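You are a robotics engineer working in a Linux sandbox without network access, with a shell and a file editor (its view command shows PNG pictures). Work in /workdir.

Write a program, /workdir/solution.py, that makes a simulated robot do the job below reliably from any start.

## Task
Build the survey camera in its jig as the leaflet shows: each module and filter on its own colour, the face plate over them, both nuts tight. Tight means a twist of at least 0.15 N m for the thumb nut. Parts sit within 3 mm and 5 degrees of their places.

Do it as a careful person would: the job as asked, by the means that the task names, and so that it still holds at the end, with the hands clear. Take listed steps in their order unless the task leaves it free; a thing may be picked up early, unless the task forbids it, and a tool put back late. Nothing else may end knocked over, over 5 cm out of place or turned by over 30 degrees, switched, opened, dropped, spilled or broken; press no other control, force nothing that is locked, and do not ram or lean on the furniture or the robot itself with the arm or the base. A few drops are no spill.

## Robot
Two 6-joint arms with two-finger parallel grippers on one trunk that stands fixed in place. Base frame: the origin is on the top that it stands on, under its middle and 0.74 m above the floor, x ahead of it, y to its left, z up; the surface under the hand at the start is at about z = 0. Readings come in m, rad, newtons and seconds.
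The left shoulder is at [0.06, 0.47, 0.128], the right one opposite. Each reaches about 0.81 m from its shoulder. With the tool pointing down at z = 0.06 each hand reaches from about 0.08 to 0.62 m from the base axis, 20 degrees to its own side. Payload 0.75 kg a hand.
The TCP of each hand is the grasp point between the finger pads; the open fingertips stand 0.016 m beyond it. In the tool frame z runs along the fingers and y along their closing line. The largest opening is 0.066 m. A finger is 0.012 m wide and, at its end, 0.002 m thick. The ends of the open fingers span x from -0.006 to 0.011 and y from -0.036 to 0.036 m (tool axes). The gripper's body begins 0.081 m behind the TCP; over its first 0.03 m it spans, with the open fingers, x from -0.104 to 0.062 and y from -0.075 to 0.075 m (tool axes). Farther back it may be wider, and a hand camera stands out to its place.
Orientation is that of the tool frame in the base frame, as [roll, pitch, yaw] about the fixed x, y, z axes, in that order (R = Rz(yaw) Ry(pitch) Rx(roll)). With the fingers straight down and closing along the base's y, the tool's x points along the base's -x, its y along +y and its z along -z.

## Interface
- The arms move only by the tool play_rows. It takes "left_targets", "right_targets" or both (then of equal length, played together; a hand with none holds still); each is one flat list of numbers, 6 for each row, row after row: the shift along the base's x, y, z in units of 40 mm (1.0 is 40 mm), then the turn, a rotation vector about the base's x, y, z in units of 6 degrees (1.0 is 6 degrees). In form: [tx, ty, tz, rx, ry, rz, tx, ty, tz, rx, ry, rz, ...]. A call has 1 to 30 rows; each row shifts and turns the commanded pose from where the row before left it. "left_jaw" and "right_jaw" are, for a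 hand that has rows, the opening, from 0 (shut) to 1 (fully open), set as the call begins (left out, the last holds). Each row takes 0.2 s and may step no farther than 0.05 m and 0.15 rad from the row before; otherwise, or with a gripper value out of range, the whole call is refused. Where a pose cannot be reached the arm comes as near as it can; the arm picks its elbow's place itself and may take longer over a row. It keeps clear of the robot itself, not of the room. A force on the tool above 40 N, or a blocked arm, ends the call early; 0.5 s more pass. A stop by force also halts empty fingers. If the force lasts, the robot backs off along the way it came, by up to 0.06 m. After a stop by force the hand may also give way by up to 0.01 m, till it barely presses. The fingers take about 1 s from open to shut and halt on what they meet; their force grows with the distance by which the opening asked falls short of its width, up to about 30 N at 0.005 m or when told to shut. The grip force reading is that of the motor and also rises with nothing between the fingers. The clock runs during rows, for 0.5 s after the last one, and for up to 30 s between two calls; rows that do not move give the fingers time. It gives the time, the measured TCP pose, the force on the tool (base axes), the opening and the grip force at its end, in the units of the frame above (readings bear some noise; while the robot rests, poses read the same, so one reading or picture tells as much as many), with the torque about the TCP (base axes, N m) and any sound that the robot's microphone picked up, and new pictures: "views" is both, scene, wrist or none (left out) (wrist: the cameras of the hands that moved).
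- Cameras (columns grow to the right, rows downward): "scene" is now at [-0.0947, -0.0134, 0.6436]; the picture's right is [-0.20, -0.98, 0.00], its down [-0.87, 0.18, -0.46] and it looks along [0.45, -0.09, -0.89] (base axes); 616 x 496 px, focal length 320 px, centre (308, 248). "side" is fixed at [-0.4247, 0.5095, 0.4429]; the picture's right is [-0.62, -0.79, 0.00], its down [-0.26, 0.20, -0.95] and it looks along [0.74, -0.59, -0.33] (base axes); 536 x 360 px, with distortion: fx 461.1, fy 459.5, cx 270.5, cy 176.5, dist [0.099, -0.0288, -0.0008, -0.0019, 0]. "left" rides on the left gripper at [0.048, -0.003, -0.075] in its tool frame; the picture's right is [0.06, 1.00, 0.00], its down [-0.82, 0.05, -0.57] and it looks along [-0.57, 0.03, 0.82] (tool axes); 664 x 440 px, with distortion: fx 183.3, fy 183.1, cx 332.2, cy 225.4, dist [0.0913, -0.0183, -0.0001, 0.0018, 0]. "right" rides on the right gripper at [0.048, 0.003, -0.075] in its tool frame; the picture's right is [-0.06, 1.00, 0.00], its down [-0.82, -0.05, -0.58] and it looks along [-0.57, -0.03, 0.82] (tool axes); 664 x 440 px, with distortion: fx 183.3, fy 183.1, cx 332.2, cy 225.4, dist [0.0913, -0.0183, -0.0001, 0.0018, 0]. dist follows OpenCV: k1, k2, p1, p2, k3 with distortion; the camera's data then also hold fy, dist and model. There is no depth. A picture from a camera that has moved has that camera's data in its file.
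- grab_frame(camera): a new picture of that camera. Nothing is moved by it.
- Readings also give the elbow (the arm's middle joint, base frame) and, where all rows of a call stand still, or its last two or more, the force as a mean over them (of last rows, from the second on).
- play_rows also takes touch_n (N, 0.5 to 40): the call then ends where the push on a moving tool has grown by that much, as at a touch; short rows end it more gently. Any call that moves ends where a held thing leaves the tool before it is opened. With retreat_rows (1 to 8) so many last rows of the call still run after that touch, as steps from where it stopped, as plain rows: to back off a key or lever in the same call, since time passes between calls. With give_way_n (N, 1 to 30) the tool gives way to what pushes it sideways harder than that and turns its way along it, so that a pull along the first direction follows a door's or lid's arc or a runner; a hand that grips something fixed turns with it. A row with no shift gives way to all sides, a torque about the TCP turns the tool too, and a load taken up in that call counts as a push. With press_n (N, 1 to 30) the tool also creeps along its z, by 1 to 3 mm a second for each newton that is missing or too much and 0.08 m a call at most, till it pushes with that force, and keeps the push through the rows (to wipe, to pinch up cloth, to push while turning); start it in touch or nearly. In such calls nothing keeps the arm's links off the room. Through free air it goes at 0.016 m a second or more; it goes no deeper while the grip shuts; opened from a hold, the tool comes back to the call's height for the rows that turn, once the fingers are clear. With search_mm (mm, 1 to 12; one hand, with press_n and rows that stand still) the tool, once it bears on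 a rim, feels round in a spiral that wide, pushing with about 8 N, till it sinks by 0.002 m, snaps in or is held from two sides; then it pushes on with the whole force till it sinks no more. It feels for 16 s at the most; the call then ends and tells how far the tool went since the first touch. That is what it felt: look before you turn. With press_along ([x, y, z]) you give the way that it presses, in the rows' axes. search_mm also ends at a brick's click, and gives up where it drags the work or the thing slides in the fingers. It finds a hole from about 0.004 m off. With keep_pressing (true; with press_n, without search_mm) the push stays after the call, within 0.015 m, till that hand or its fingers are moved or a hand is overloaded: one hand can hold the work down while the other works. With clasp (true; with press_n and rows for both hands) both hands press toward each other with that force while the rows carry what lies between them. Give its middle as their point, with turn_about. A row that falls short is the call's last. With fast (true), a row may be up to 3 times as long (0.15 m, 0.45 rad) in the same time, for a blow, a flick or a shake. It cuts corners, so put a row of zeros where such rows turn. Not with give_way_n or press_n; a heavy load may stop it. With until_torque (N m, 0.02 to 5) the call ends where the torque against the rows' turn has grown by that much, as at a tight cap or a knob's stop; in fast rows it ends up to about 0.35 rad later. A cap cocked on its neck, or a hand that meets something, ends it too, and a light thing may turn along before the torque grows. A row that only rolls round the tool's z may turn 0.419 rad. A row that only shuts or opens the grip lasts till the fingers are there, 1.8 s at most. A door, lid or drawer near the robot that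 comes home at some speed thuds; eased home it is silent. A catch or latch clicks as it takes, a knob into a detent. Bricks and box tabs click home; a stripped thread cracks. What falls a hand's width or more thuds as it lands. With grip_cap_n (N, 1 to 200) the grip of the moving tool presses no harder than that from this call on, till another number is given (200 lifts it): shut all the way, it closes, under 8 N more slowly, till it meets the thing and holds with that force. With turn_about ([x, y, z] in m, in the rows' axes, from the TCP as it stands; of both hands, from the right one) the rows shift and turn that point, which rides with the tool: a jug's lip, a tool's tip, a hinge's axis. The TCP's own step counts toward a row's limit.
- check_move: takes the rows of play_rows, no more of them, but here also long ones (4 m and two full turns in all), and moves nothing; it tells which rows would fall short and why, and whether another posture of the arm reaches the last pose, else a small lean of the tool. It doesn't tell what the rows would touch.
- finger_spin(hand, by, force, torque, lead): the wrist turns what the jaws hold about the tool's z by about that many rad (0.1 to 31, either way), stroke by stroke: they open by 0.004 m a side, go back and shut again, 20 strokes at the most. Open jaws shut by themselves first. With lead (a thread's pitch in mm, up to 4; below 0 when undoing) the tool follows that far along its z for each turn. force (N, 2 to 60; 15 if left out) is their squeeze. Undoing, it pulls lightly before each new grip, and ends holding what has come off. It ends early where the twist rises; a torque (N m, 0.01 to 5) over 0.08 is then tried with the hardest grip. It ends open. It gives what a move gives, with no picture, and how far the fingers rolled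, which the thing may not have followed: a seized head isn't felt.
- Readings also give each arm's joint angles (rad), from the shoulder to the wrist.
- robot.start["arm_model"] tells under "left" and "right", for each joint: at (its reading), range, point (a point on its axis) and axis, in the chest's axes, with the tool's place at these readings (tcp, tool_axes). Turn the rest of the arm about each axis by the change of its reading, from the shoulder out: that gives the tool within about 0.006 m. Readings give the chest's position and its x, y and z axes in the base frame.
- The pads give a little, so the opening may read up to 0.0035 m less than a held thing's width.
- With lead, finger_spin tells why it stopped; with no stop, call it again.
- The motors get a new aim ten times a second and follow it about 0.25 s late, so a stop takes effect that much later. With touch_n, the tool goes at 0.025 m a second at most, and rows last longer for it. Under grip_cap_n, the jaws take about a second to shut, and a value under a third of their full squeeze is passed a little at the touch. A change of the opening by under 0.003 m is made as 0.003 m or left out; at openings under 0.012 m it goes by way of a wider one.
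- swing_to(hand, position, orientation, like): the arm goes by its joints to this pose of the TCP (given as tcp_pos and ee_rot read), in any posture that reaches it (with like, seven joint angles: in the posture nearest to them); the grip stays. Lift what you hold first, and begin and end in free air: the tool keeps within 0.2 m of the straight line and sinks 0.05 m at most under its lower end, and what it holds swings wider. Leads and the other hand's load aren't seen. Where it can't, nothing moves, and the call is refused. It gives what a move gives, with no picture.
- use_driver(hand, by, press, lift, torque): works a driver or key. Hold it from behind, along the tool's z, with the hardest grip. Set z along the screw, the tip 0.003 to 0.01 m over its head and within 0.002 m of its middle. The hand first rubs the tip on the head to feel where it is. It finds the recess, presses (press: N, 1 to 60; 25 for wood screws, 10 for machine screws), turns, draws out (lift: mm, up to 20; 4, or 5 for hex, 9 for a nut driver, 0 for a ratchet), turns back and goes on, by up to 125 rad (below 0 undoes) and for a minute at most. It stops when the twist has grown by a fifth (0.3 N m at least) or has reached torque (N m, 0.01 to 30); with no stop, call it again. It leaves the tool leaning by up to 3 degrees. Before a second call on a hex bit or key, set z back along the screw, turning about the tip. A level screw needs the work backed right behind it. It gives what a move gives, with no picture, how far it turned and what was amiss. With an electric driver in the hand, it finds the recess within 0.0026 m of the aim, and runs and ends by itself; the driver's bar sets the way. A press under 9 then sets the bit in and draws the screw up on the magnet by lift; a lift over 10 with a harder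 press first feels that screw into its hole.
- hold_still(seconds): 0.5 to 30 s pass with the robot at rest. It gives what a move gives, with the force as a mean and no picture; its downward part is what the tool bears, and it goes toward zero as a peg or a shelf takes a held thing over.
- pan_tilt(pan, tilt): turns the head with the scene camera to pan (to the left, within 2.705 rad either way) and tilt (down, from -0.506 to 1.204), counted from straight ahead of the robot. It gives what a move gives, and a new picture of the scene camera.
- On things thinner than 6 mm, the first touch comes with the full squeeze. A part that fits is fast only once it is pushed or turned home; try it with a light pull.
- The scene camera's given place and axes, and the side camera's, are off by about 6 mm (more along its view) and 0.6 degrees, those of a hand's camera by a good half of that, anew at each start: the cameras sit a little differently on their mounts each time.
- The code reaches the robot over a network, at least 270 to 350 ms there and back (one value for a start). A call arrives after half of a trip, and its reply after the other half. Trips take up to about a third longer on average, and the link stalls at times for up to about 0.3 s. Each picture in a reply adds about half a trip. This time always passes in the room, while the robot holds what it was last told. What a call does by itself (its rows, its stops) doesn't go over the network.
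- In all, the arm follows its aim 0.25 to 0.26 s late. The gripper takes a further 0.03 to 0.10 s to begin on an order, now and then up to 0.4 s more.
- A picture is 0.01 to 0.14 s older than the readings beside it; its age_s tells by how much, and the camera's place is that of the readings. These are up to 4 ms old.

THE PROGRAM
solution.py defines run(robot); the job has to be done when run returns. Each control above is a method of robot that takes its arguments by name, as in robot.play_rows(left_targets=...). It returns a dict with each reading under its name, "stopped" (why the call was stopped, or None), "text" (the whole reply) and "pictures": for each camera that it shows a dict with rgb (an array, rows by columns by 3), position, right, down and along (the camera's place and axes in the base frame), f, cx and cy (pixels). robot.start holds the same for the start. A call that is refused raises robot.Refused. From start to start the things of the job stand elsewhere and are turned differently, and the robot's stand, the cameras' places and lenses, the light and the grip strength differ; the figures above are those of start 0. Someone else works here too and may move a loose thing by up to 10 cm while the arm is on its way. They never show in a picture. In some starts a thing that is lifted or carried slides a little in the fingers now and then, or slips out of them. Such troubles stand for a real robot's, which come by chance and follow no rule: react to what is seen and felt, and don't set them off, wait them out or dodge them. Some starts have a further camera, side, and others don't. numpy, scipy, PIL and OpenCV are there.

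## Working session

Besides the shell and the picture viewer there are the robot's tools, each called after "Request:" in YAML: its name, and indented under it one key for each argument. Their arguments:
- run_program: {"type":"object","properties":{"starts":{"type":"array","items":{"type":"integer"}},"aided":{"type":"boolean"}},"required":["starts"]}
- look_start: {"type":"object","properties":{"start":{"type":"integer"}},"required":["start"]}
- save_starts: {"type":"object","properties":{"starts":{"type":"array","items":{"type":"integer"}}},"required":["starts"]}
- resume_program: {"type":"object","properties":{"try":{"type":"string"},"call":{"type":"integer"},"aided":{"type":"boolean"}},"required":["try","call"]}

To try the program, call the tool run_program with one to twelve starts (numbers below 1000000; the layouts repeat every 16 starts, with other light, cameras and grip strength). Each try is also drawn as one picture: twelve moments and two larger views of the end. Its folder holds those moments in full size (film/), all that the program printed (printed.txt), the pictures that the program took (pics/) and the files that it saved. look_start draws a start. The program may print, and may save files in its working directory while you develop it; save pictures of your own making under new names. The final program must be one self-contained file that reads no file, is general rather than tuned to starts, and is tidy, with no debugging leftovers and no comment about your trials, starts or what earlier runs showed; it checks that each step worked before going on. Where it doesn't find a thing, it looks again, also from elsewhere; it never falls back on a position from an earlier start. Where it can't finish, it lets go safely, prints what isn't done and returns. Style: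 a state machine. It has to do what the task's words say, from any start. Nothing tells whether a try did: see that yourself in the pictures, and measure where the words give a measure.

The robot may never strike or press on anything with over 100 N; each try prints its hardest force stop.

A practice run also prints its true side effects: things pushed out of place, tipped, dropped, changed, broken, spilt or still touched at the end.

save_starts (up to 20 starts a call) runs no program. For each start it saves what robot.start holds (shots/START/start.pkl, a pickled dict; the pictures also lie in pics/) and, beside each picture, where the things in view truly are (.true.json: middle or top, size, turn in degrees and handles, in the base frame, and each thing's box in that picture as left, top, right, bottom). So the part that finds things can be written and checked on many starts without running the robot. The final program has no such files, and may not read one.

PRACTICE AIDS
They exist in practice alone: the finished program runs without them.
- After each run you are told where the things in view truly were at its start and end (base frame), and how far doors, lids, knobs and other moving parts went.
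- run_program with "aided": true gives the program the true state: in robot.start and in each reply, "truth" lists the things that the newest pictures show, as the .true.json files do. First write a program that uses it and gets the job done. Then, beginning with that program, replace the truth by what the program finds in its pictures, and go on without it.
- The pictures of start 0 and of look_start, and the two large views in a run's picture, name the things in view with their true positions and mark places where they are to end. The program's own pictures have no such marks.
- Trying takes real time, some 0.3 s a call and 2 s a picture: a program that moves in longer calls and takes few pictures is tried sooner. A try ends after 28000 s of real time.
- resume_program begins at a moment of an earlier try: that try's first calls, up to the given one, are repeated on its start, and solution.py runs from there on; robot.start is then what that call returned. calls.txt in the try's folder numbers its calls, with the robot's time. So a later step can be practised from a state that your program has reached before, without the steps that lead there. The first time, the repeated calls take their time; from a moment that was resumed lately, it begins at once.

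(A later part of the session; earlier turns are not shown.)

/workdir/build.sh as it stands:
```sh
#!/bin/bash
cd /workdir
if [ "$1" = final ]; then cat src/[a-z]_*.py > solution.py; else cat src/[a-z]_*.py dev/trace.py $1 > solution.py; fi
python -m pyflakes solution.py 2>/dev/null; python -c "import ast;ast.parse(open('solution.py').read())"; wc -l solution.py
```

Request:
run_program:
  starts: [191,192,193,194,195,196,197,198,199,200,201,202]

```text
start 191: the program ran to its end; ended at 960 s after 442 calls; force stops 0; side effects: none; picture: runs/069_start191/film.png
truly, at the start (base frame, m): blue camera module middle [0.47, 0.179, 0.02], turned 166.0 degrees; blue lens filter middle [0.082, -0.147, 0.009], turned 8.0 degrees; green camera module middle [0.417, 0.013, 0.02], turned -176.0 degrees; green lens filter middle [0.398, 0.101, 0.009], turned -167.0 degrees; red camera module middle [0.443, 0.378, 0.02], turned 86.0 degrees; red lens filter middle [0.297, 0.197, 0.009], turned -175.0 degrees; purple camera module middle [0.307, 0.288, 0.02], turned -161.0 degrees; purple lens filter middle [0.205, -0.011, 0.009], turned 86.0 degrees; face plate middle [0.296, -0.344, 0.013], turned 176.0 degrees; thumb nut middle [0.24, 0.3, 0.011], turned -39.0 degrees; thumb nut middle [0.113, 0.065, 0.011], turned -5.0 degrees; camera housing middle [0.288, 0.02, 0.032], turned -90.0 degrees; leaflet middle [0.634, 0.097, 0.133], turned -99.0 degrees
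truly, at the end (base frame, m): blue camera module middle [0.313, 0.046, 0.036], turned -90.0 degrees; blue lens filter middle [0.313, 0.046, 0.052], turned 40.0 degrees; green camera module middle [0.313, -0.005, 0.036], turned 180.0 degrees; green lens filter middle [0.313, -0.004, 0.052], turned -106.0 degrees; red camera module middle [0.263, 0.046, 0.036], turned 180.0 degrees; red lens filter middle [0.264, 0.046, 0.052], turned 95.0 degrees; purple camera module middle [0.263, -0.004, 0.036], turned 180.0 degrees; purple lens filter middle [0.263, -0.004, 0.052], turned 114.0 degrees; face plate middle [0.288, 0.02, 0.058], turned -91.0 degrees; thumb nut middle [0.288, 0.088, 0.06], turned 65.0 degrees; thumb nut middle [0.287, -0.048, 0.06], turned 75.0 degrees; torch middle [0.663, 0.54, 0.022], turned -94.0 degrees; tablet computer middle [0.663, -0.5, 0.004], turned -86.0 degrees
The survey camera is built and both nuts are tight.
visits to trouble states: {'back_off': 1}

start 192: the program ran to its end; ended at 996 s after 428 calls; force stops 0; side effects: none; picture: runs/069_start192/film.png
truly, at the start (base frame, m): blue camera module middle [0.323, 0.182, 0.02], turned -180.0 degrees; blue lens filter middle [0.164, -0.367, 0.009], turned 87.0 degrees; green camera module middle [0.38, 0.078, 0.02], turned 115.0 degrees; green lens filter middle [0.39, -0.016, 0.009], turned 14.0 degrees; red camera module middle [0.4, 0.196, 0.02], turned -83.0 degrees; red lens filter middle [0.222, -0.235, 0.009], turned -7.0 degrees; purple camera module middle [0.301, 0.337, 0.02], turned 11.0 degrees; purple lens filter middle [0.394, -0.323, 0.009], turned 44.0 degrees; face plate middle [0.329, -0.47, 0.013], turned 75.0 degrees; thumb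 nut middle [0.134, 0.025, 0.011], turned -76.0 degrees; thumb nut middle [0.236, 0.261, 0.011], turned -54.0 degrees; camera housing middle [0.288, -0.08, 0.032], turned -90.0 degrees; leaflet middle [0.567, -0.019, 0.133], turned -88.0 degrees
truly, at the end (base frame, m): blue camera module middle [0.314, -0.055, 0.036], turned 180.0 degrees; blue lens filter middle [0.314, -0.055, 0.052], turned 55.0 degrees; green camera module middle [0.313, -0.105, 0.036], turned -1.0 degrees; green lens filter middle [0.313, -0.105, 0.052], turned -17.0 degrees; red camera module middle [0.264, -0.055, 0.036], turned -91.0 degrees; red lens filter middle [0.264, -0.054, 0.052], turned 171.0 degrees; purple camera module middle [0.263, -0.104, 0.036], turned 179.0 degrees; purple lens filter middle [0.263, -0.104, 0.052], turned 14.0 degrees; face plate middle [0.289, -0.08, 0.058], turned 89.0 degrees; thumb nut middle [0.288, -0.148, 0.06], turned 26.0 degrees; thumb nut middle [0.289, -0.012, 0.06], turned 63.0 degrees; torch middle [0.663, 0.44, 0.022], turned -94.0 degrees; camera housing middle [0.288, -0.08, 0.032], turned -90.0 degrees
The survey camera is built and both nuts are tight.
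visits to trouble states: {'put_down': 1}

start 193: the program ran to its end; ended at 963 s after 428 calls; force stops 0; side effects: none; picture: runs/069_start193/film.png
truly, at the start (base frame, m): blue camera module middle [0.282, 0.289, 0.02], turned -112.0 degrees; blue lens filter middle [0.182, -0.06, 0.009], turned -144.0 degrees; green camera module middle [0.436, 0.458, 0.02], turned 170.0 degrees; green lens filter middle [0.342, -0.006, 0.009], turned 97.0 degrees; red camera module middle [0.286, 0.539, 0.02], turned 32.0 degrees; red lens filter middle [0.387, 0.077, 0.009], turned 31.0 degrees; purple camera module middle [0.443, 0.302, 0.02], turned -71.0 degrees; purple lens filter middle [0.28, -0.009, 0.009], turned -164.0 degrees; face plate middle [0.186, -0.289, 0.013], turned -124.0 degrees; thumb nut middle [0.33, 0.357, 0.011], turned -5.0 degrees; thumb nut middle [0.075, 0.11, 0.011], turned 58.0 degrees; tablet computer middle [0.663, -0.4, 0.004], turned -86.0 degrees; camera housing middle [0.288, 0.12, 0.032], turned -90.0 degrees; power bank middle [0.663, -0.72, 0.008], turned -94.0 degrees
truly, at the end (base frame, m): blue camera module middle [0.312, 0.145, 0.036], turned 0.0 degrees; blue lens filter middle [0.312, 0.145, 0.052], turned 36.0 degrees; green camera module middle [0.312, 0.095, 0.036], turned 90.0 degrees; green lens filter middle [0.312, 0.095, 0.052], turned 156.0 degrees; red camera module middle [0.263, 0.146, 0.036], turned 0.0 degrees; red lens filter middle [0.263, 0.146, 0.052], turned 29.0 degrees; purple camera module middle [0.262, 0.096, 0.036], turned -90.0 degrees; purple lens filter middle [0.262, 0.096, 0.052], turned 134.0 degrees; face plate middle [0.287, 0.12, 0.058], turned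 90.0 degrees; thumb nut middle [0.287, 0.188, 0.06], turned -37.0 degrees; thumb nut middle [0.287, 0.052, 0.06], turned 164.0 degrees; camera housing middle [0.287, 0.12, 0.032], turned -90.0 degrees; tablet computer middle [0.663, -0.4, 0.004], turned -86.0 degrees; torch middle [0.663, 0.64, 0.022], turned -94.0 degrees
The survey camera is built and both nuts are tight.
visits to trouble states: {'search': 1, 'back_off': 1}

start 194: the program ran to its end; ended at 1170 s after 526 calls; force stops 0; side effects: none; picture: runs/069_start194/film.png
truly, at the start (base frame, m): blue camera module middle [0.389, -0.177, 0.02], turned -180.0 degrees; blue lens filter middle [0.087, -0.054, 0.009], turned -117.0 degrees; green camera module middle [0.443, -0.027, 0.02], turned 53.0 degrees; green lens filter middle [0.375, -0.082, 0.009], turned 19.0 degrees; red camera module middle [0.146, 0.199, 0.02], turned 179.0 degrees; red lens filter middle [0.296, 0.109, 0.009], turned 138.0 degrees; purple camera module middle [0.102, 0.296, 0.02], turned 86.0 degrees; purple lens filter middle [0.286, -0.323, 0.009], turned -177.0 degrees; face plate middle [0.36, -0.431, 0.013], turned 175.0 degrees; thumb nut middle [0.454, 0.182, 0.011], turned 117.0 degrees; thumb nut middle [0.391, 0.194, 0.011], turned 36.0 degrees; camera housing middle [0.288, -0.08, 0.032], turned -90.0 degrees; leaflet middle [0.653, -0.136, 0.133], turned -90.0 degrees
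truly, at the end (base frame, m): blue camera module middle [0.312, -0.055, 0.036], turned 180.0 degrees; blue lens filter middle [0.312, -0.054, 0.052], turned -59.0 degrees; green camera module middle [0.312, -0.105, 0.036], turned 0.0 degrees; green lens filter middle [0.312, -0.105, 0.052], turned -14.0 degrees; red camera module middle [0.262, -0.055, 0.036], turned 0.0 degrees; red lens filter middle [0.262, -0.055, 0.052], turned 103.0 degrees; purple camera module middle [0.263, -0.105, 0.036], turned -90.0 degrees; purple lens filter middle [0.263, -0.104, 0.052], turned 152.0 degrees; face plate middle [0.287, -0.08, 0.058], turned -90.0 degrees; thumb nut middle [0.287, -0.148, 0.06], turned -176.0 degrees; thumb nut middle [0.288, -0.012, 0.06], turned 153.0 degrees; torch middle [0.663, 0.44, 0.022], turned -94.0 degrees; camera housing middle [0.288, -0.08, 0.032], turned -90.0 degrees; tablet computer middle [0.663, -0.6, 0.004], turned -86.0 degrees
The survey camera is built and both nuts are tight.
visits to trouble states: {'back_off': 1, 'search': 1, 'put_down': 2}

start 195: the program ran to its end; ended at 951 s after 436 calls; force stops 0; side effects: none; picture: runs/069_start195/film.png
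truly, at the start (base frame, m): blue camera module middle [0.321, 0.125, 0.02], turned 97.0 degrees; blue lens filter middle [0.178, -0.217, 0.009], turned -143.0 degrees; green camera module middle [0.148, 0.2, 0.02], turned 159.0 degrees; green lens filter middle [0.292, -0.401, 0.009], turned 71.0 degrees; red camera module middle [0.177, 0.303, 0.02], turned -96.0 degrees; red lens filter middle [0.056, -0.242, 0.009], turned -126.0 degrees; purple camera module middle [0.441, 0.027, 0.02], turned -62.0 degrees; purple lens filter middle [0.15, 0.052, 0.009], turned -58.0 degrees; face plate middle [0.417, -0.094, 0.013], turned -96.0 degrees; thumb nut middle [0.389, 0.296, 0.011], turned 85.0 degrees; thumb nut middle [0.121, 0.106, 0.011], turned 131.0 degrees; camera housing middle [0.288, -0.08, 0.032], turned -90.0 degrees; torch middle [0.663, 0.44, 0.022], turned -94.0 degrees; leaflet middle [0.66, -0.125, 0.133], turned -95.0 degrees
truly, at the end (base frame, m): blue camera module middle [0.313, -0.055, 0.036], turned 91.0 degrees; blue lens filter middle [0.313, -0.055, 0.052], turned 159.0 degrees; green camera module middle [0.313, -0.105, 0.036], turned -90.0 degrees; green lens filter middle [0.313, -0.105, 0.052], turned -78.0 degrees; red camera module middle [0.263, -0.055, 0.036], turned 180.0 degrees; red lens filter middle [0.263, -0.055, 0.052], turned -6.0 degrees; purple camera module middle [0.263, -0.105, 0.036], turned -90.0 degrees; purple lens filter middle [0.263, -0.104, 0.052], turned 33.0 degrees; face plate middle [0.288, -0.08, 0.058], turned -90.0 degrees; thumb nut middle [0.288, -0.012, 0.06], turned -178.0 degrees; thumb nut middle [0.288, -0.148, 0.06], turned -97.0 degrees; torch middle [0.663, 0.44, 0.022], turned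 -94.0 degrees; tablet computer middle [0.663, -0.6, 0.004], turned -86.0 degrees; camera housing middle [0.288, -0.08, 0.032], turned -90.0 degrees
The survey camera is built and both nuts are tight.
visits to trouble states: {'put_down': 1}

start 196: the program ran to its end; ended at 1209 s after 547 calls; force stops 0; side effects: none; picture: runs/069_start196/film.png
truly, at the start (base frame, m): blue camera module middle [0.136, 0.086, 0.02], turned -6.0 degrees; blue lens filter middle [0.402, -0.002, 0.009], turned 34.0 degrees; green camera module middle [0.237, 0.265, 0.02], turned -104.0 degrees; green lens filter middle [0.458, -0.156, 0.009], turned 167.0 degrees; red camera module middle [0.321, 0.255, 0.02], turned 106.0 degrees; red lens filter middle [0.441, 0.071, 0.009], turned -166.0 degrees; purple camera module middle [0.233, 0.421, 0.02], turned -101.0 degrees; purple lens filter middle [0.311, -0.143, 0.009], turned 89.0 degrees; face plate middle [0.253, -0.362, 0.013], turned 11.0 degrees; thumb nut middle [0.285, 0.202, 0.011], turned 61.0 degrees; thumb nut middle [0.158, 0.188, 0.011], turned 167.0 degrees; tablet computer middle [0.663, -0.5, 0.004], turned -86.0 degrees
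truly, at the end (base frame, m): blue camera module middle [0.313, 0.045, 0.036], turned -1.0 degrees; blue lens filter middle [0.313, 0.045, 0.052], turned 123.0 degrees; green camera module middle [0.313, -0.005, 0.036], turned -90.0 degrees; green lens filter middle [0.313, -0.005, 0.052], turned -15.0 degrees; red camera module middle [0.264, 0.046, 0.036], turned 89.0 degrees; red lens filter middle [0.264, 0.046, 0.052], turned 104.0 degrees; purple camera module middle [0.263, -0.004, 0.036], turned 179.0 degrees; purple lens filter middle [0.264, -0.004, 0.052], turned -151.0 degrees; face plate middle [0.288, 0.021, 0.058], turned 89.0 degrees; thumb nut middle [0.289, 0.088, 0.06], turned -165.0 degrees; thumb nut middle [0.287, -0.048, 0.06], turned -89.0 degrees; torch middle [0.663, 0.54, 0.022], turned -94.0 degrees; tablet computer middle [0.663, -0.5, 0.004], turned -86.0 degrees
The survey camera is built and both nuts are tight.
visits to trouble states: {'recover': 1, 'search': 2, 'retrieve': 1, 'put_down': 2}

start 197: the program ran to its end; ended at 1087 s after 513 calls; force stops 0; side effects: none; picture: runs/069_start197/film.png
truly, at the start (base frame, m): blue camera module middle [0.363, 0.36, 0.02], turned 113.0 degrees; blue lens filter middle [0.413, 0.098, 0.009], turned 66.0 degrees; green camera module middle [0.16, 0.114, 0.02], turned 74.0 degrees; green lens filter middle [0.406, -0.001, 0.009], turned -77.0 degrees; red camera module middle [0.482, 0.187, 0.02], turned 77.0 degrees; red lens filter middle [0.483, -0.063, 0.009], turned 88.0 degrees; purple camera module middle [0.233, 0.367, 0.02], turned 84.0 degrees; purple lens filter middle [0.241, -0.143, 0.009], turned 166.0 degrees; face plate middle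 [0.198, -0.272, 0.013], turned 162.0 degrees; thumb nut middle [0.386, 0.204, 0.011], turned -79.0 degrees; thumb nut middle [0.274, 0.229, 0.011], turned 57.0 degrees; tablet computer middle [0.663, -0.5, 0.004], turned -86.0 degrees; torch middle [0.663, 0.54, 0.022], turned -94.0 degrees
truly, at the end (base frame, m): blue camera module middle [0.314, 0.045, 0.036], turned 90.0 degrees; blue lens filter middle [0.314, 0.045, 0.052], turned 156.0 degrees; green camera module middle [0.313, -0.005, 0.036], turned 179.0 degrees; green lens filter middle [0.313, -0.005, 0.052], turned -75.0 degrees; red camera module middle [0.264, 0.046, 0.036], turned 180.0 degrees; red lens filter middle [0.264, 0.046, 0.052], turned 119.0 degrees; purple camera module middle [0.263, -0.005, 0.036], turned 0.0 degrees; purple lens filter middle [0.264, -0.004, 0.052], turned -105.0 degrees; face plate middle [0.288, 0.021, 0.058], turned 89.0 degrees; thumb nut middle [0.287, -0.048, 0.06], turned 92.0 degrees; thumb nut middle [0.289, 0.088, 0.06], turned -165.0 degrees; torch middle [0.663, 0.54, 0.022], turned -94.0 degrees; tablet computer middle [0.663, -0.5, 0.004], turned -86.0 degrees
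The survey camera is built and both nuts are tight.
visits to trouble states: {'back_off': 2, 'put_down': 1}

start 198: the program ran to its end; ended at 1076 s after 492 calls; force stops 0; side effects: none; picture: runs/069_start198/film.png
truly, at the start (base frame, m): blue camera module middle [0.486, 0.225, 0.02], turned 162.0 degrees; blue lens filter middle [0.368, -0.097, 0.009], turned -158.0 degrees; green camera module middle [0.355, 0.137, 0.02], turned 52.0 degrees; green lens filter middle [0.305, -0.22, 0.009], turned -17.0 degrees; red camera module middle [0.38, 0.304, 0.02], turned -179.0 degrees; red lens filter middle [0.417, 0.053, 0.009], turned -30.0 degrees; purple camera module middle [0.145, 0.163, 0.02], turned -171.0 degrees; purple lens filter middle [0.255, -0.121, 0.009], turned -148.0 degrees; face plate middle [0.176, -0.318, 0.013], turned -37.0 degrees; thumb nut middle [0.278, 0.199, 0.011], turned 101.0 degrees; thumb nut middle [0.193, 0.371, 0.011], turned 164.0 degrees; camera housing middle [0.288, 0.02, 0.032], turned -90.0 degrees; leaflet middle [0.637, -0.118, 0.133], turned -99.0 degrees; torch middle [0.663, 0.54, 0.022], turned -94.0 degrees
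truly, at the end (base frame, m): blue camera module middle [0.314, 0.045, 0.036], turned -91.0 degrees; blue lens filter middle [0.314, 0.045, 0.052], turned 173.0 degrees; green camera module middle [0.312, -0.005, 0.036], turned 89.0 degrees; green lens filter middle [0.312, -0.005, 0.052], turned -77.0 degrees; red camera module middle [0.264, 0.046, 0.036], turned -90.0 degrees; red lens filter middle [0.264, 0.046, 0.052], turned -150.0 degrees; purple camera module middle [0.263, -0.004, 0.036], turned 89.0 degrees; purple lens filter middle [0.263, -0.004, 0.052], turned -177.0 degrees; face plate middle [0.288, 0.02, 0.058], turned 89.0 degrees; thumb nut middle [0.287, -0.048, 0.06], turned -175.0 degrees; thumb nut middle [0.289, 0.088, 0.06], turned -51.0 degrees; torch middle [0.663, 0.54, 0.022], turned -94.0 degrees; tablet computer middle [0.663, -0.5, 0.004], turned -86.0 degrees
The survey camera is built and both nuts are tight.
visits to trouble states: {'put_down': 2, 'search': 1}

start 199: the program ran to its end; ended at 979 s after 452 calls; force stops 0; side effects: none; picture: runs/069_start199/film.png
truly, at the start (base frame, m): blue camera module middle [0.382, 0.364, 0.02], turned 126.0 degrees; blue lens filter middle [0.286, -0.304, 0.009], turned 17.0 degrees; green camera module middle [0.38, 0.058, 0.02], turned 2.0 degrees; green lens filter middle [0.263, -0.102, 0.009], turned 28.0 degrees; red camera module middle [0.418, 0.199, 0.02], turned -20.0 degrees; red lens filter middle [0.352, 0.16, 0.009], turned 158.0 degrees; purple camera module middle [0.276, 0.168, 0.02], turned -119.0 degrees; purple lens filter middle [0.322, -0.204, 0.009], turned 146.0 degrees; face plate middle [0.045, -0.153, 0.013], turned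 -152.0 degrees; thumb nut middle [0.196, 0.296, 0.011], turned 160.0 degrees; thumb nut middle [0.095, 0.248, 0.011], turned -97.0 degrees; tablet computer middle [0.613, -0.5, 0.004], turned -86.0 degrees; torch middle [0.613, 0.54, 0.022], turned -94.0 degrees; camera housing middle [0.238, 0.02, 0.032], turned -90.0 degrees
truly, at the end (base frame, m): blue camera module middle [0.263, 0.045, 0.036], turned 0.0 degrees; blue lens filter middle [0.262, 0.045, 0.052], turned 45.0 degrees; green camera module middle [0.263, -0.005, 0.036], turned 89.0 degrees; green lens filter middle [0.263, -0.005, 0.052], turned -95.0 degrees; red camera module middle [0.213, 0.045, 0.036], turned -1.0 degrees; red lens filter middle [0.213, 0.045, 0.052], turned 7.0 degrees; purple camera module middle [0.212, -0.004, 0.036], turned 179.0 degrees; purple lens filter middle [0.213, -0.004, 0.052], turned -5.0 degrees; face plate middle [0.238, 0.02, 0.058], turned 89.0 degrees; thumb nut middle [0.239, 0.088, 0.06], turned -69.0 degrees; thumb nut middle [0.237, -0.048, 0.06], turned -162.0 degrees; torch middle [0.613, 0.54, 0.022], turned -94.0 degrees; tablet computer middle [0.613, -0.5, 0.004], turned -86.0 degrees
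The survey camera is built and both nuts are tight.
visits to trouble states: {'put_down': 1}

start 200: the program ran to its end; ended at 1009 s after 461 calls; force stops 0; side effects: none; picture: runs/069_start200/film.png
truly, at the start (base frame, m): blue camera module middle [0.296, 0.213, 0.02], turned -125.0 degrees; blue lens filter middle [0.357, -0.131, 0.009], turned 92.0 degrees; green camera module middle [0.309, 0.298, 0.02], turned -106.0 degrees; green lens filter middle [0.397, 0.025, 0.009], turned 44.0 degrees; red camera module middle [0.185, 0.047, 0.02], turned 90.0 degrees; red lens filter middle [0.47, -0.023, 0.009], turned 0.0 degrees; purple camera module middle [0.083, 0.255, 0.02], turned 140.0 degrees; purple lens filter middle [0.149, -0.222, 0.009], turned 126.0 degrees; face plate middle [0.346, -0.387, 0.013], turned -24.0 degrees; thumb nut middle [0.285, 0.142, 0.011], turned -81.0 degrees; thumb nut middle [0.207, 0.226, 0.011], turned -16.0 degrees; camera housing middle [0.288, 0.02, 0.032], turned -90.0 degrees; leaflet middle [0.614, -0.061, 0.133], turned -95.0 degrees
truly, at the end (base frame, m): blue camera module middle [0.312, 0.045, 0.036], turned -89.0 degrees; blue lens filter middle [0.312, 0.045, 0.052], turned 1.0 degrees; green camera module middle [0.312, -0.005, 0.036], turned -180.0 degrees; green lens filter middle [0.312, -0.005, 0.052], turned 134.0 degrees; red camera module middle [0.263, 0.045, 0.036], turned -90.0 degrees; red lens filter middle [0.263, 0.046, 0.052], turned 119.0 degrees; purple camera module middle [0.262, -0.005, 0.036], turned 90.0 degrees; purple lens filter middle [0.261, -0.005, 0.052], turned 151.0 degrees; face plate middle [0.287, 0.02, 0.058], turned 90.0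 degrees; thumb nut middle [0.287, -0.047, 0.06], turned 33.0 degrees; thumb nut middle [0.288, 0.089, 0.06], turned 123.0 degrees; torch middle [0.663, 0.54, 0.022], turned -94.0 degrees; tablet computer middle [0.663, -0.5, 0.004], turned -86.0 degrees
The survey camera is built and both nuts are tight.
visits to trouble states: {'put_down': 1}

start 201: the program ran to its end; ended at 1032 s after 471 calls; force stops 0; side effects: none; picture: runs/069_start201/film.png
truly, at the start (base frame, m): blue camera module middle [0.4, 0.108, 0.02], turned 99.0 degrees; blue lens filter middle [0.164, 0.084, 0.009], turned 86.0 degrees; green camera module middle [0.334, 0.272, 0.02], turned -77.0 degrees; green lens filter middle [0.264, -0.184, 0.009], turned 44.0 degrees; red camera module middle [0.319, 0.181, 0.02], turned -162.0 degrees; red lens filter middle [0.213, -0.101, 0.009], turned -151.0 degrees; purple camera module middle [0.415, 0.302, 0.02], turned 29.0 degrees; purple lens filter middle [0.273, -0.106, 0.009], turned 5.0 degrees; face plate middle [0.276, -0.393, 0.013], turned 170.0 degrees; thumb nut middle [0.196, 0.167, 0.011], turned -120.0 degrees; thumb nut middle [0.396, 0.179, 0.011], turned 171.0 degrees; camera housing middle [0.288, 0.02, 0.032], turned -90.0 degrees; leaflet middle [0.635, -0.096, 0.133], turned -103.0 degrees
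truly, at the end (base frame, m): blue camera module middle [0.313, 0.045, 0.036], turned -91.0 degrees; blue lens filter middle [0.313, 0.045, 0.052], turned 143.0 degrees; green camera module middle [0.312, -0.006, 0.036], turned -91.0 degrees; green lens filter middle [0.312, -0.005, 0.052], turned -138.0 degrees; red camera module middle [0.264, 0.046, 0.036], turned 89.0 degrees; red lens filter middle [0.264, 0.046, 0.052], turned -61.0 degrees; purple camera module middle [0.263, -0.004, 0.036], turned -92.0 degrees; purple lens filter middle [0.263, -0.005, 0.052], turned -1.0 degrees; face plate middle [0.288, 0.02, 0.058], turned -91.0 degrees; thumb nut middle [0.287, -0.048, 0.06], turned 103.0 degrees; thumb nut middle [0.289, 0.088, 0.06], turned -86.0 degrees; tablet computer middle [0.663, -0.5, 0.004], turned -86.0 degrees; torch middle [0.663, 0.54, 0.022], turned -94.0 degrees
The survey camera is built and both nuts are tight.
visits to trouble states: {'back_off': 1, 'put_down': 1}

start 202: the program ran to its end; ended at 940 s after 415 calls; force stops 0; side effects: none; picture: runs/069_start202/film.png
truly, at the start (base frame, m): blue camera module middle [0.3, 0.259, 0.02], turned -95.0 degrees; blue lens filter middle [0.186, 0.109, 0.009], turned -63.0 degrees; green camera module middle [0.45, 0.226, 0.02], turned -87.0 degrees; green lens filter middle [0.321, -0.047, 0.009], turned -144.0 degrees; red camera module middle [0.435, 0.123, 0.02], turned -3.0 degrees; red lens filter middle [0.1, -0.052, 0.009], turned 82.0 degrees; purple camera module middle [0.424, 0.454, 0.02], turned -165.0 degrees; purple lens filter middle [0.074, -0.182, 0.009], turned -10.0 degrees; face plate middle [0.392, -0.271, 0.013], turned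 -116.0 degrees; thumb nut middle [0.026, 0.314, 0.011], turned 121.0 degrees; thumb nut middle [0.236, 0.265, 0.011], turned -95.0 degrees; camera housing middle [0.288, 0.07, 0.032], turned -90.0 degrees; leaflet middle [0.613, -0.037, 0.133], turned -97.0 degrees
truly, at the end (base frame, m): blue camera module middle [0.312, 0.095, 0.036], turned -90.0 degrees; blue lens filter middle [0.312, 0.095, 0.052], turned 146.0 degrees; green camera module middle [0.312, 0.045, 0.036], turned -90.0 degrees; green lens filter middle [0.313, 0.045, 0.052], turned -113.0 degrees; red camera module middle [0.262, 0.094, 0.036], turned -180.0 degrees; red lens filter middle [0.262, 0.094, 0.052], turned 171.0 degrees; purple camera module middle [0.263, 0.045, 0.036], turned 0.0 degrees; purple lens filter middle [0.263, 0.045, 0.052], turned 109.0 degrees; face plate middle [0.288, 0.07, 0.058], turned -90.0 degrees; thumb nut middle [0.287, 0.138, 0.06], turned -73.0 degrees; thumb nut middle [0.287, 0.002, 0.06], turned 26.0 degrees; tablet computer middle [0.663, -0.45, 0.004], turned -86.0 degrees; torch middle [0.663, 0.59, 0.022], turned -94.0 degrees
The survey camera is built and both nuts are tight.
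visits to trouble states: {'put_down': 1}
```

```bash
cd /workdir && python3 dev/nuts.py 069; f=runs/069_start196/say.txt; n=$(grep -n "^RECOVER" $f | head -1 | cut -d: -f1); sed -n "$((n-30)),$((n+75))p" $f | cut -c1-190 | grep -v "slide \|fit sight_work"
```

```text
069_start191 past [] turned 38.2 pulls [0.31] | past [] turned 38.6 pulls [0.26, 0.26, 0.3]
069_start192 past [] turned 38.4 pulls [0.28] | past [] turned 38.5 pulls [0.28]
069_start193 past [] turned 38.2 pulls [0.32] | past [] turned 38.2 pulls [0.28]
069_start194 past [] turned 38.5 pulls [0.24, 0.3] | past [] turned 38.4 pulls [0.29]
069_start195 past [] turned 38.4 pulls [0.23, 0.3] | past [] turned 38.3 pulls [0.29]
069_start196 past [] turned 38.6 pulls [0.26, 0.27, 0.3] | past [] turned 39.2 pulls [0.26, 0.3]
069_start197 past [] turned 38.4 pulls [0.26, 0.28] | past [] turned 38.4 pulls [0.23, 0.29]
069_start198 past [] turned 38.4 pulls [0.29] | past [] turned 38.4 pulls [0.22, 0.28]
069_start199 past [] turned 38.4 pulls [0.23, 0.3] | past [] turned 38.6 pulls [0.29]
069_start200 past [] turned 38.5 pulls [0.2, 0.27, 0.29] | past [] turned 38.4 pulls [0.21, 0.28]
069_start201 past [] turned 38.6 pulls [0.27, 0.29] | past [] turned 38.3 pulls [0.26, 0.3]
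069_start202 past [] turned 38.4 pulls [0.31] | past [] turned 38.2 pulls [0.3]
     fit sight_fingers fingers 1.00 84 d [ 0.2 -0.  -0.3 -3.8  0.3 -2.2] at [ 0.2 -0.  -0.3] lean 0.2
   look#5 c19 t=54.7 w=66.0 tool [265.6   8.6 101.9] truth 
     fit calibrate housing:whi 0.95 693 d [  0.5  -0.5  -3.2  -4.4 -52.   30.9] at [293.5  11.5  -3.2] lean 3.0
   look#6 c21 t=60.3 w=66.0 tool [290.9  -6.4 106.6] truth 
     fit calibrate housing:whi 0.93 688 d [-0.5  0.7  0.   3.4  4.2  0. ] at [289.5  21.7   0. ] lean 0.3
   look#7 c23 t=65.4 w=66.0 tool [277.5  33.9 106.9] truth 
     fit calibrate housing:whi 0.98 718 d [ 0.5 -0.4 -0.3  1.1 -3.3  0.9] at [290.5  17.6  -0.3] lean 0.2
   look#8 c25 t=70.7 w=66.0 tool [314.9  13.2 107.9] truth 
     fit calibrate housing:whi 0.96 710 d [-0.7 -0.1  0.3 -2.1  0.8 -0.3] at [289.3  17.9   0.3] lean 0.1
   look#9 c27 t=75.8 w=66.0 tool [309.1  34.2 103.1] truth 
     fit calibrate housing:whi 0.94 683 d [-0.  -0.1  0.1 -0.9 -0.2  0.4] at [290.   17.9   0.1] lean 0.1
     fit sight_fingers fingers 1.00 84 d [ 0.2 -0.1 -0.   3.3  1.3  2.5] at [ 0.2 -0.1 -0. ] lean 0.2
CHOOSE None left c27 t=75.8 cpu=7 
APPROACH purple camera module left c27 t=75.8 cpu=7 
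   look#10 c29 t=82.0 w=46.9 tool [239.5 418.2 114.2] truth 
     fit sight_loose module:pur 0.99 145 d [ -1.1  -0.3   0.9   1.5   9.  -18. ] at [237.5 420.1   0.9] lean 0.5
GRASP purple camera module left c29 t=82.0 cpu=8 
   look#11 c32 t=88.0 w=46.9 tool [241.7 419.6  67.3] truth 
     fit sight_loose module:pur 0.94 162 d [ 0.4 -0.2  0.9  8.4 -0.8  3.4] at [237.9 419.9   0.9] lean 0.5
   grip t=93.9 w=28.7 g=25.5 tz=0.01 q5=0.099 lag5=-0  
   follow t=96.5 w=0.0 g=21.0 tz=-0.02 q5=0.102 lag5=1 stopped in row 6 (left hand): the held thing left the tool; the commanded pose is now the measured one 
RECOVER purple camera module left c36 t=96.5 cpu=8 stopped in row 6 (left hand): the held thing left the tool; the commanded pose is now the measured one
SEARCH purple camera module left c38 t=99.4 cpu=8 
EXAMINE purple camera module left c40 t=102.1 cpu=9 
   look#12 c42 t=110.4 w=66.0 tool [262.  402.3 107.9] truth 
     fit sight_loose module:pur 0.48 72 d [ 0.3 -0.1 -0.3 -4.1 -4.5 -4.9] at [245.6 447.2  -0.3] lean 0.3
   look#13 c45 t=122.3 w=66.0 tool [272.3 493.9 106.7] truth 
     fit sight_loose module:pur 0.24 26 d [  0.9   1.8  -0.3 -10.7  -9.5 -37.3] at [242.1 435.1  -0.3] lean 0.8
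     locate [245.3 449.3  14. ] [245.1 444.1  19.7] 0.97
     hunt (array([246.8, 451.8,  15.5]), 'lean', 88, 'clear', np.float64(-0.9), array([718., 782.]))
RETRIEVE purple camera module left c45 t=122.3 cpu=15 
     rescue 5.8 ('left', array([247.6, 451.8,  25.8]), 'tilt', 40, 'to axis', 48)
   grip t=136.8 w=28.7 g=26.0 tz=-0.06 q5=-2.575 lag5=3  
PUT_DOWN purple camera module left c50 t=139.4 cpu=15 
   look#14 c54 t=154.1 w=28.7 tool [262.3 494.7  41.5] truth 
     fit sight_held module:pur 0.89 147 d [  0.5   0.4   0.9  19.8 -38.7  -6.9] at [255.3 495.1  22. ] lean 9.2
   grip t=159.8 w=46.7 g=0.0 tz=0.04 q5=-0.068 lag5=-1  
EXAMINE purple camera module left c58 t=162.5 cpu=16 
   look#15 c60 t=170.4 w=65.8 tool [279.2 453.9 107.4] truth 
     fit sight_loose module:pur 0.85 127 d [-0.6  0.3  0.  -3.2 -4.4 12.6] at [252.4 495.3   0. ] lean 0.3
   look#16 c63 t=182.2 w=65.8 tool [268.7 542.8 108.1] truth 
     fit sight_loose module:pur 0.89 101 d [ 0.6 -0.2  0.6  6.9 -7.   3.1] at [253.6 494.8   0.6] lean 0.6
   look#17 c66 t=192.3 w=65.8 tool [234.5 449.9 110.1] truth 
     fit sight_loose module:pur 0.85 125 d [ 0.1 -1.1  0.2  0.9 -2.2 -7.4] at [253.1 495.9   0.2] lean 0.1
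APPROACH purple camera module left c66 t=192.3 cpu=20 
   look#18 c68 t=196.9 w=46.7 tool [251.  498.9 105.9] truth 
     fit sight_loose module:pur 0.91 148 d [  0.5   0.3   0.1   1.1   2.3 -15.3] at [252.8 495.6   0.1] lean 0.1
GRASP purple camera module left c68 t=196.9 cpu=20 
   look#19 c71 t=202.6 w=46.7 tool [252.5 499.2  65.5] truth 
     fit sight_loose module:pur 0.73 128 d [ 0.1 -0.1  1.   6.9  4.8 10. ] at [253.  495.5   1. ] lean 0.5
   grip t=208.5 w=28.7 g=26.0 tz=-0.04 q5=1.422 lag5=11  
CARRY purple camera module left c75 t=211.1 cpu=20 
   look#20 c76 t=212.1 w=28.7 tool [252.4 498.6 106.6] truth 
     fit sight_held module:pur 0.94 154 d [ 0.  -0.3  0.3  3.4  0.1  5.1] at [252.5 495.   81.7] lean 0.3
SEAT purple camera module left c78 t=220.5 cpu=20 
   look#21 c80 t=223.5 w=28.7 tool [263.9 -10.5  63.5] truth 
     fit sight_held module:pur 0.80 109 d [ 0.2  0.1 -0.  -0.5 -6.3 -2. ] at [264.   -6.6  38.6] lean 0.3
   look#22 c82 t=226.7 w=28.7 tool [265.2 -10.4  56.7] truth 
     fit sight_held module:pur 0.79 107 d [-0.1  0.   0.2 -2.2  3.1  0.3] at [265.2  -6.6  31.9] lean 0.1
     offset [ 0.4  0.3 15.2] lean 0.1 held [ 3.7  0.1 24.8]
   look#23 c84 t=230.8 w=28.7 tool [265.3 -11.2  46.4] truth 
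     fit sight_held module:pur 0.76 91 d [ 0.2 -0.1 -0.1 -1.2 -5.2 -0.9] at [265.4  -7.4  21.5] lean 0.1
     offset [ 0.6 -0.3  5. ] lean 0.1 held [ 3.6  0.3 24.9]
   grip t=232.8 w=37.7 g=0.0 tz=0.01 q5=-0.398 lag5=1  
INSPECT purple camera module left c86 t=235.2 cpu=22 
   look#24 c87 t=236.2 w=37.7 tool [265.2 -11.1 100.9] truth 
     fit inspect module:pur 0.94 78 d [0.2 0.3 0.7 3.9 8.6 1.8] at [264.8  -6.6  17.2] lean 0.6
CHOOSE purple camera module left c87 t=236.2 cpu=22 
APPROACH green camera module left c87 t=236.2 cpu=22 
   look#25 c89 t=241.4 w=46.7 tool [239.9 258.6 114.2] truth 
     fit sight_loose module:gre 0.85 110 d [  0.2   0.6   0.6   3.2   1.9 -74.7] at [241.3 263.6   0.6] lean 0.2
     fit sight_loose module:red 0.96 134 d [  0.7   0.9  -0.5   6.3   4.6 -76.9] at [325.2 252.8  -0.5] lean 0.4
     fit sight_loose nut:gol 0.86 19 d [-0.7  1.2  0.   1.   3.3 -0.1] at [288.2 200.8   0. ] lean 0.2
     fit sight_loose nut:gol 0.00 0 d [0. 0. 0. 0. 0. 0.] at [161.3 187.5   0. ] lean 0.0
GRASP green camera module left c89 t=241.4 cpu=23 
   look#26 c92 t=248.1 w=46.7 tool [241.  260.7  66.5] truth 
     fit sight_loose module:gre 0.76 132 d [ 0.2 -0.1  0.9  1.5 -3.3 -3.1] at [241.4 263.6   0.9] lean 0.2
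   grip t=255.6 w=28.7 g=25.9 tz=0.01 q5=-0.948 lag5=8  
CARRY green camera module left c97 t=258.3 cpu=23 
   look#27 c98 t=259.4 w=28.7 tool [239.7 259.5 107.7] truth 
     fit sight_held module:gre 0.80 132 d [ 0.1 -0.3 -0.4 -4.9 -1.6 -6.3] at [240.8 263.1  82.5] lean 0.4
```

```bash
cd /workdir && ./build.sh final && sed -n 1,30p solution.py && grep -nE "open\(|pickle|truth|say\(|start [0-9]|run [0-9]" solution.py; md5sum solution.py
```

```text
2015 solution.py
"""Builds the survey camera in its jig: four modules, four filters, the face plate, two thumb nuts.

The head camera finds the things roughly. Each arm then measures its own errors against the housing,
and from there on all poses come from fitting the edges of simple shapes to the hand cameras' pictures.
The class Job at the end is the state machine:

    begin -> survey -> calibrate -> choose -> approach -> grasp -> carry -> ... -> choose -> finish
    module, filter, plate:  carry -> seat -> inspect
    nut:                    carry -> start_thread -> regrip <-> screw, tighten
    on trouble:             back_off, go_back, put_down, search -> examine -> retrieve, recover, give_up
"""
import itertools
from collections import Counter, namedtuple
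from contextlib import suppress

import cv2
import numpy as np
from scipy import ndimage
from scipy.spatial.transform import Rotation

# ----------------------------------------------------------------------------- geometry

MM = 0.001
DEG = np.pi / 180
X, Y, Z = np.eye(3)


def turn(vector):
    """Rotation matrix of a rotation vector."""
    return cv2.Rodrigues(np.asarray(vector, float))[0]
12fca2617beccbe1e01fe9565e6caadc  solution.py
```

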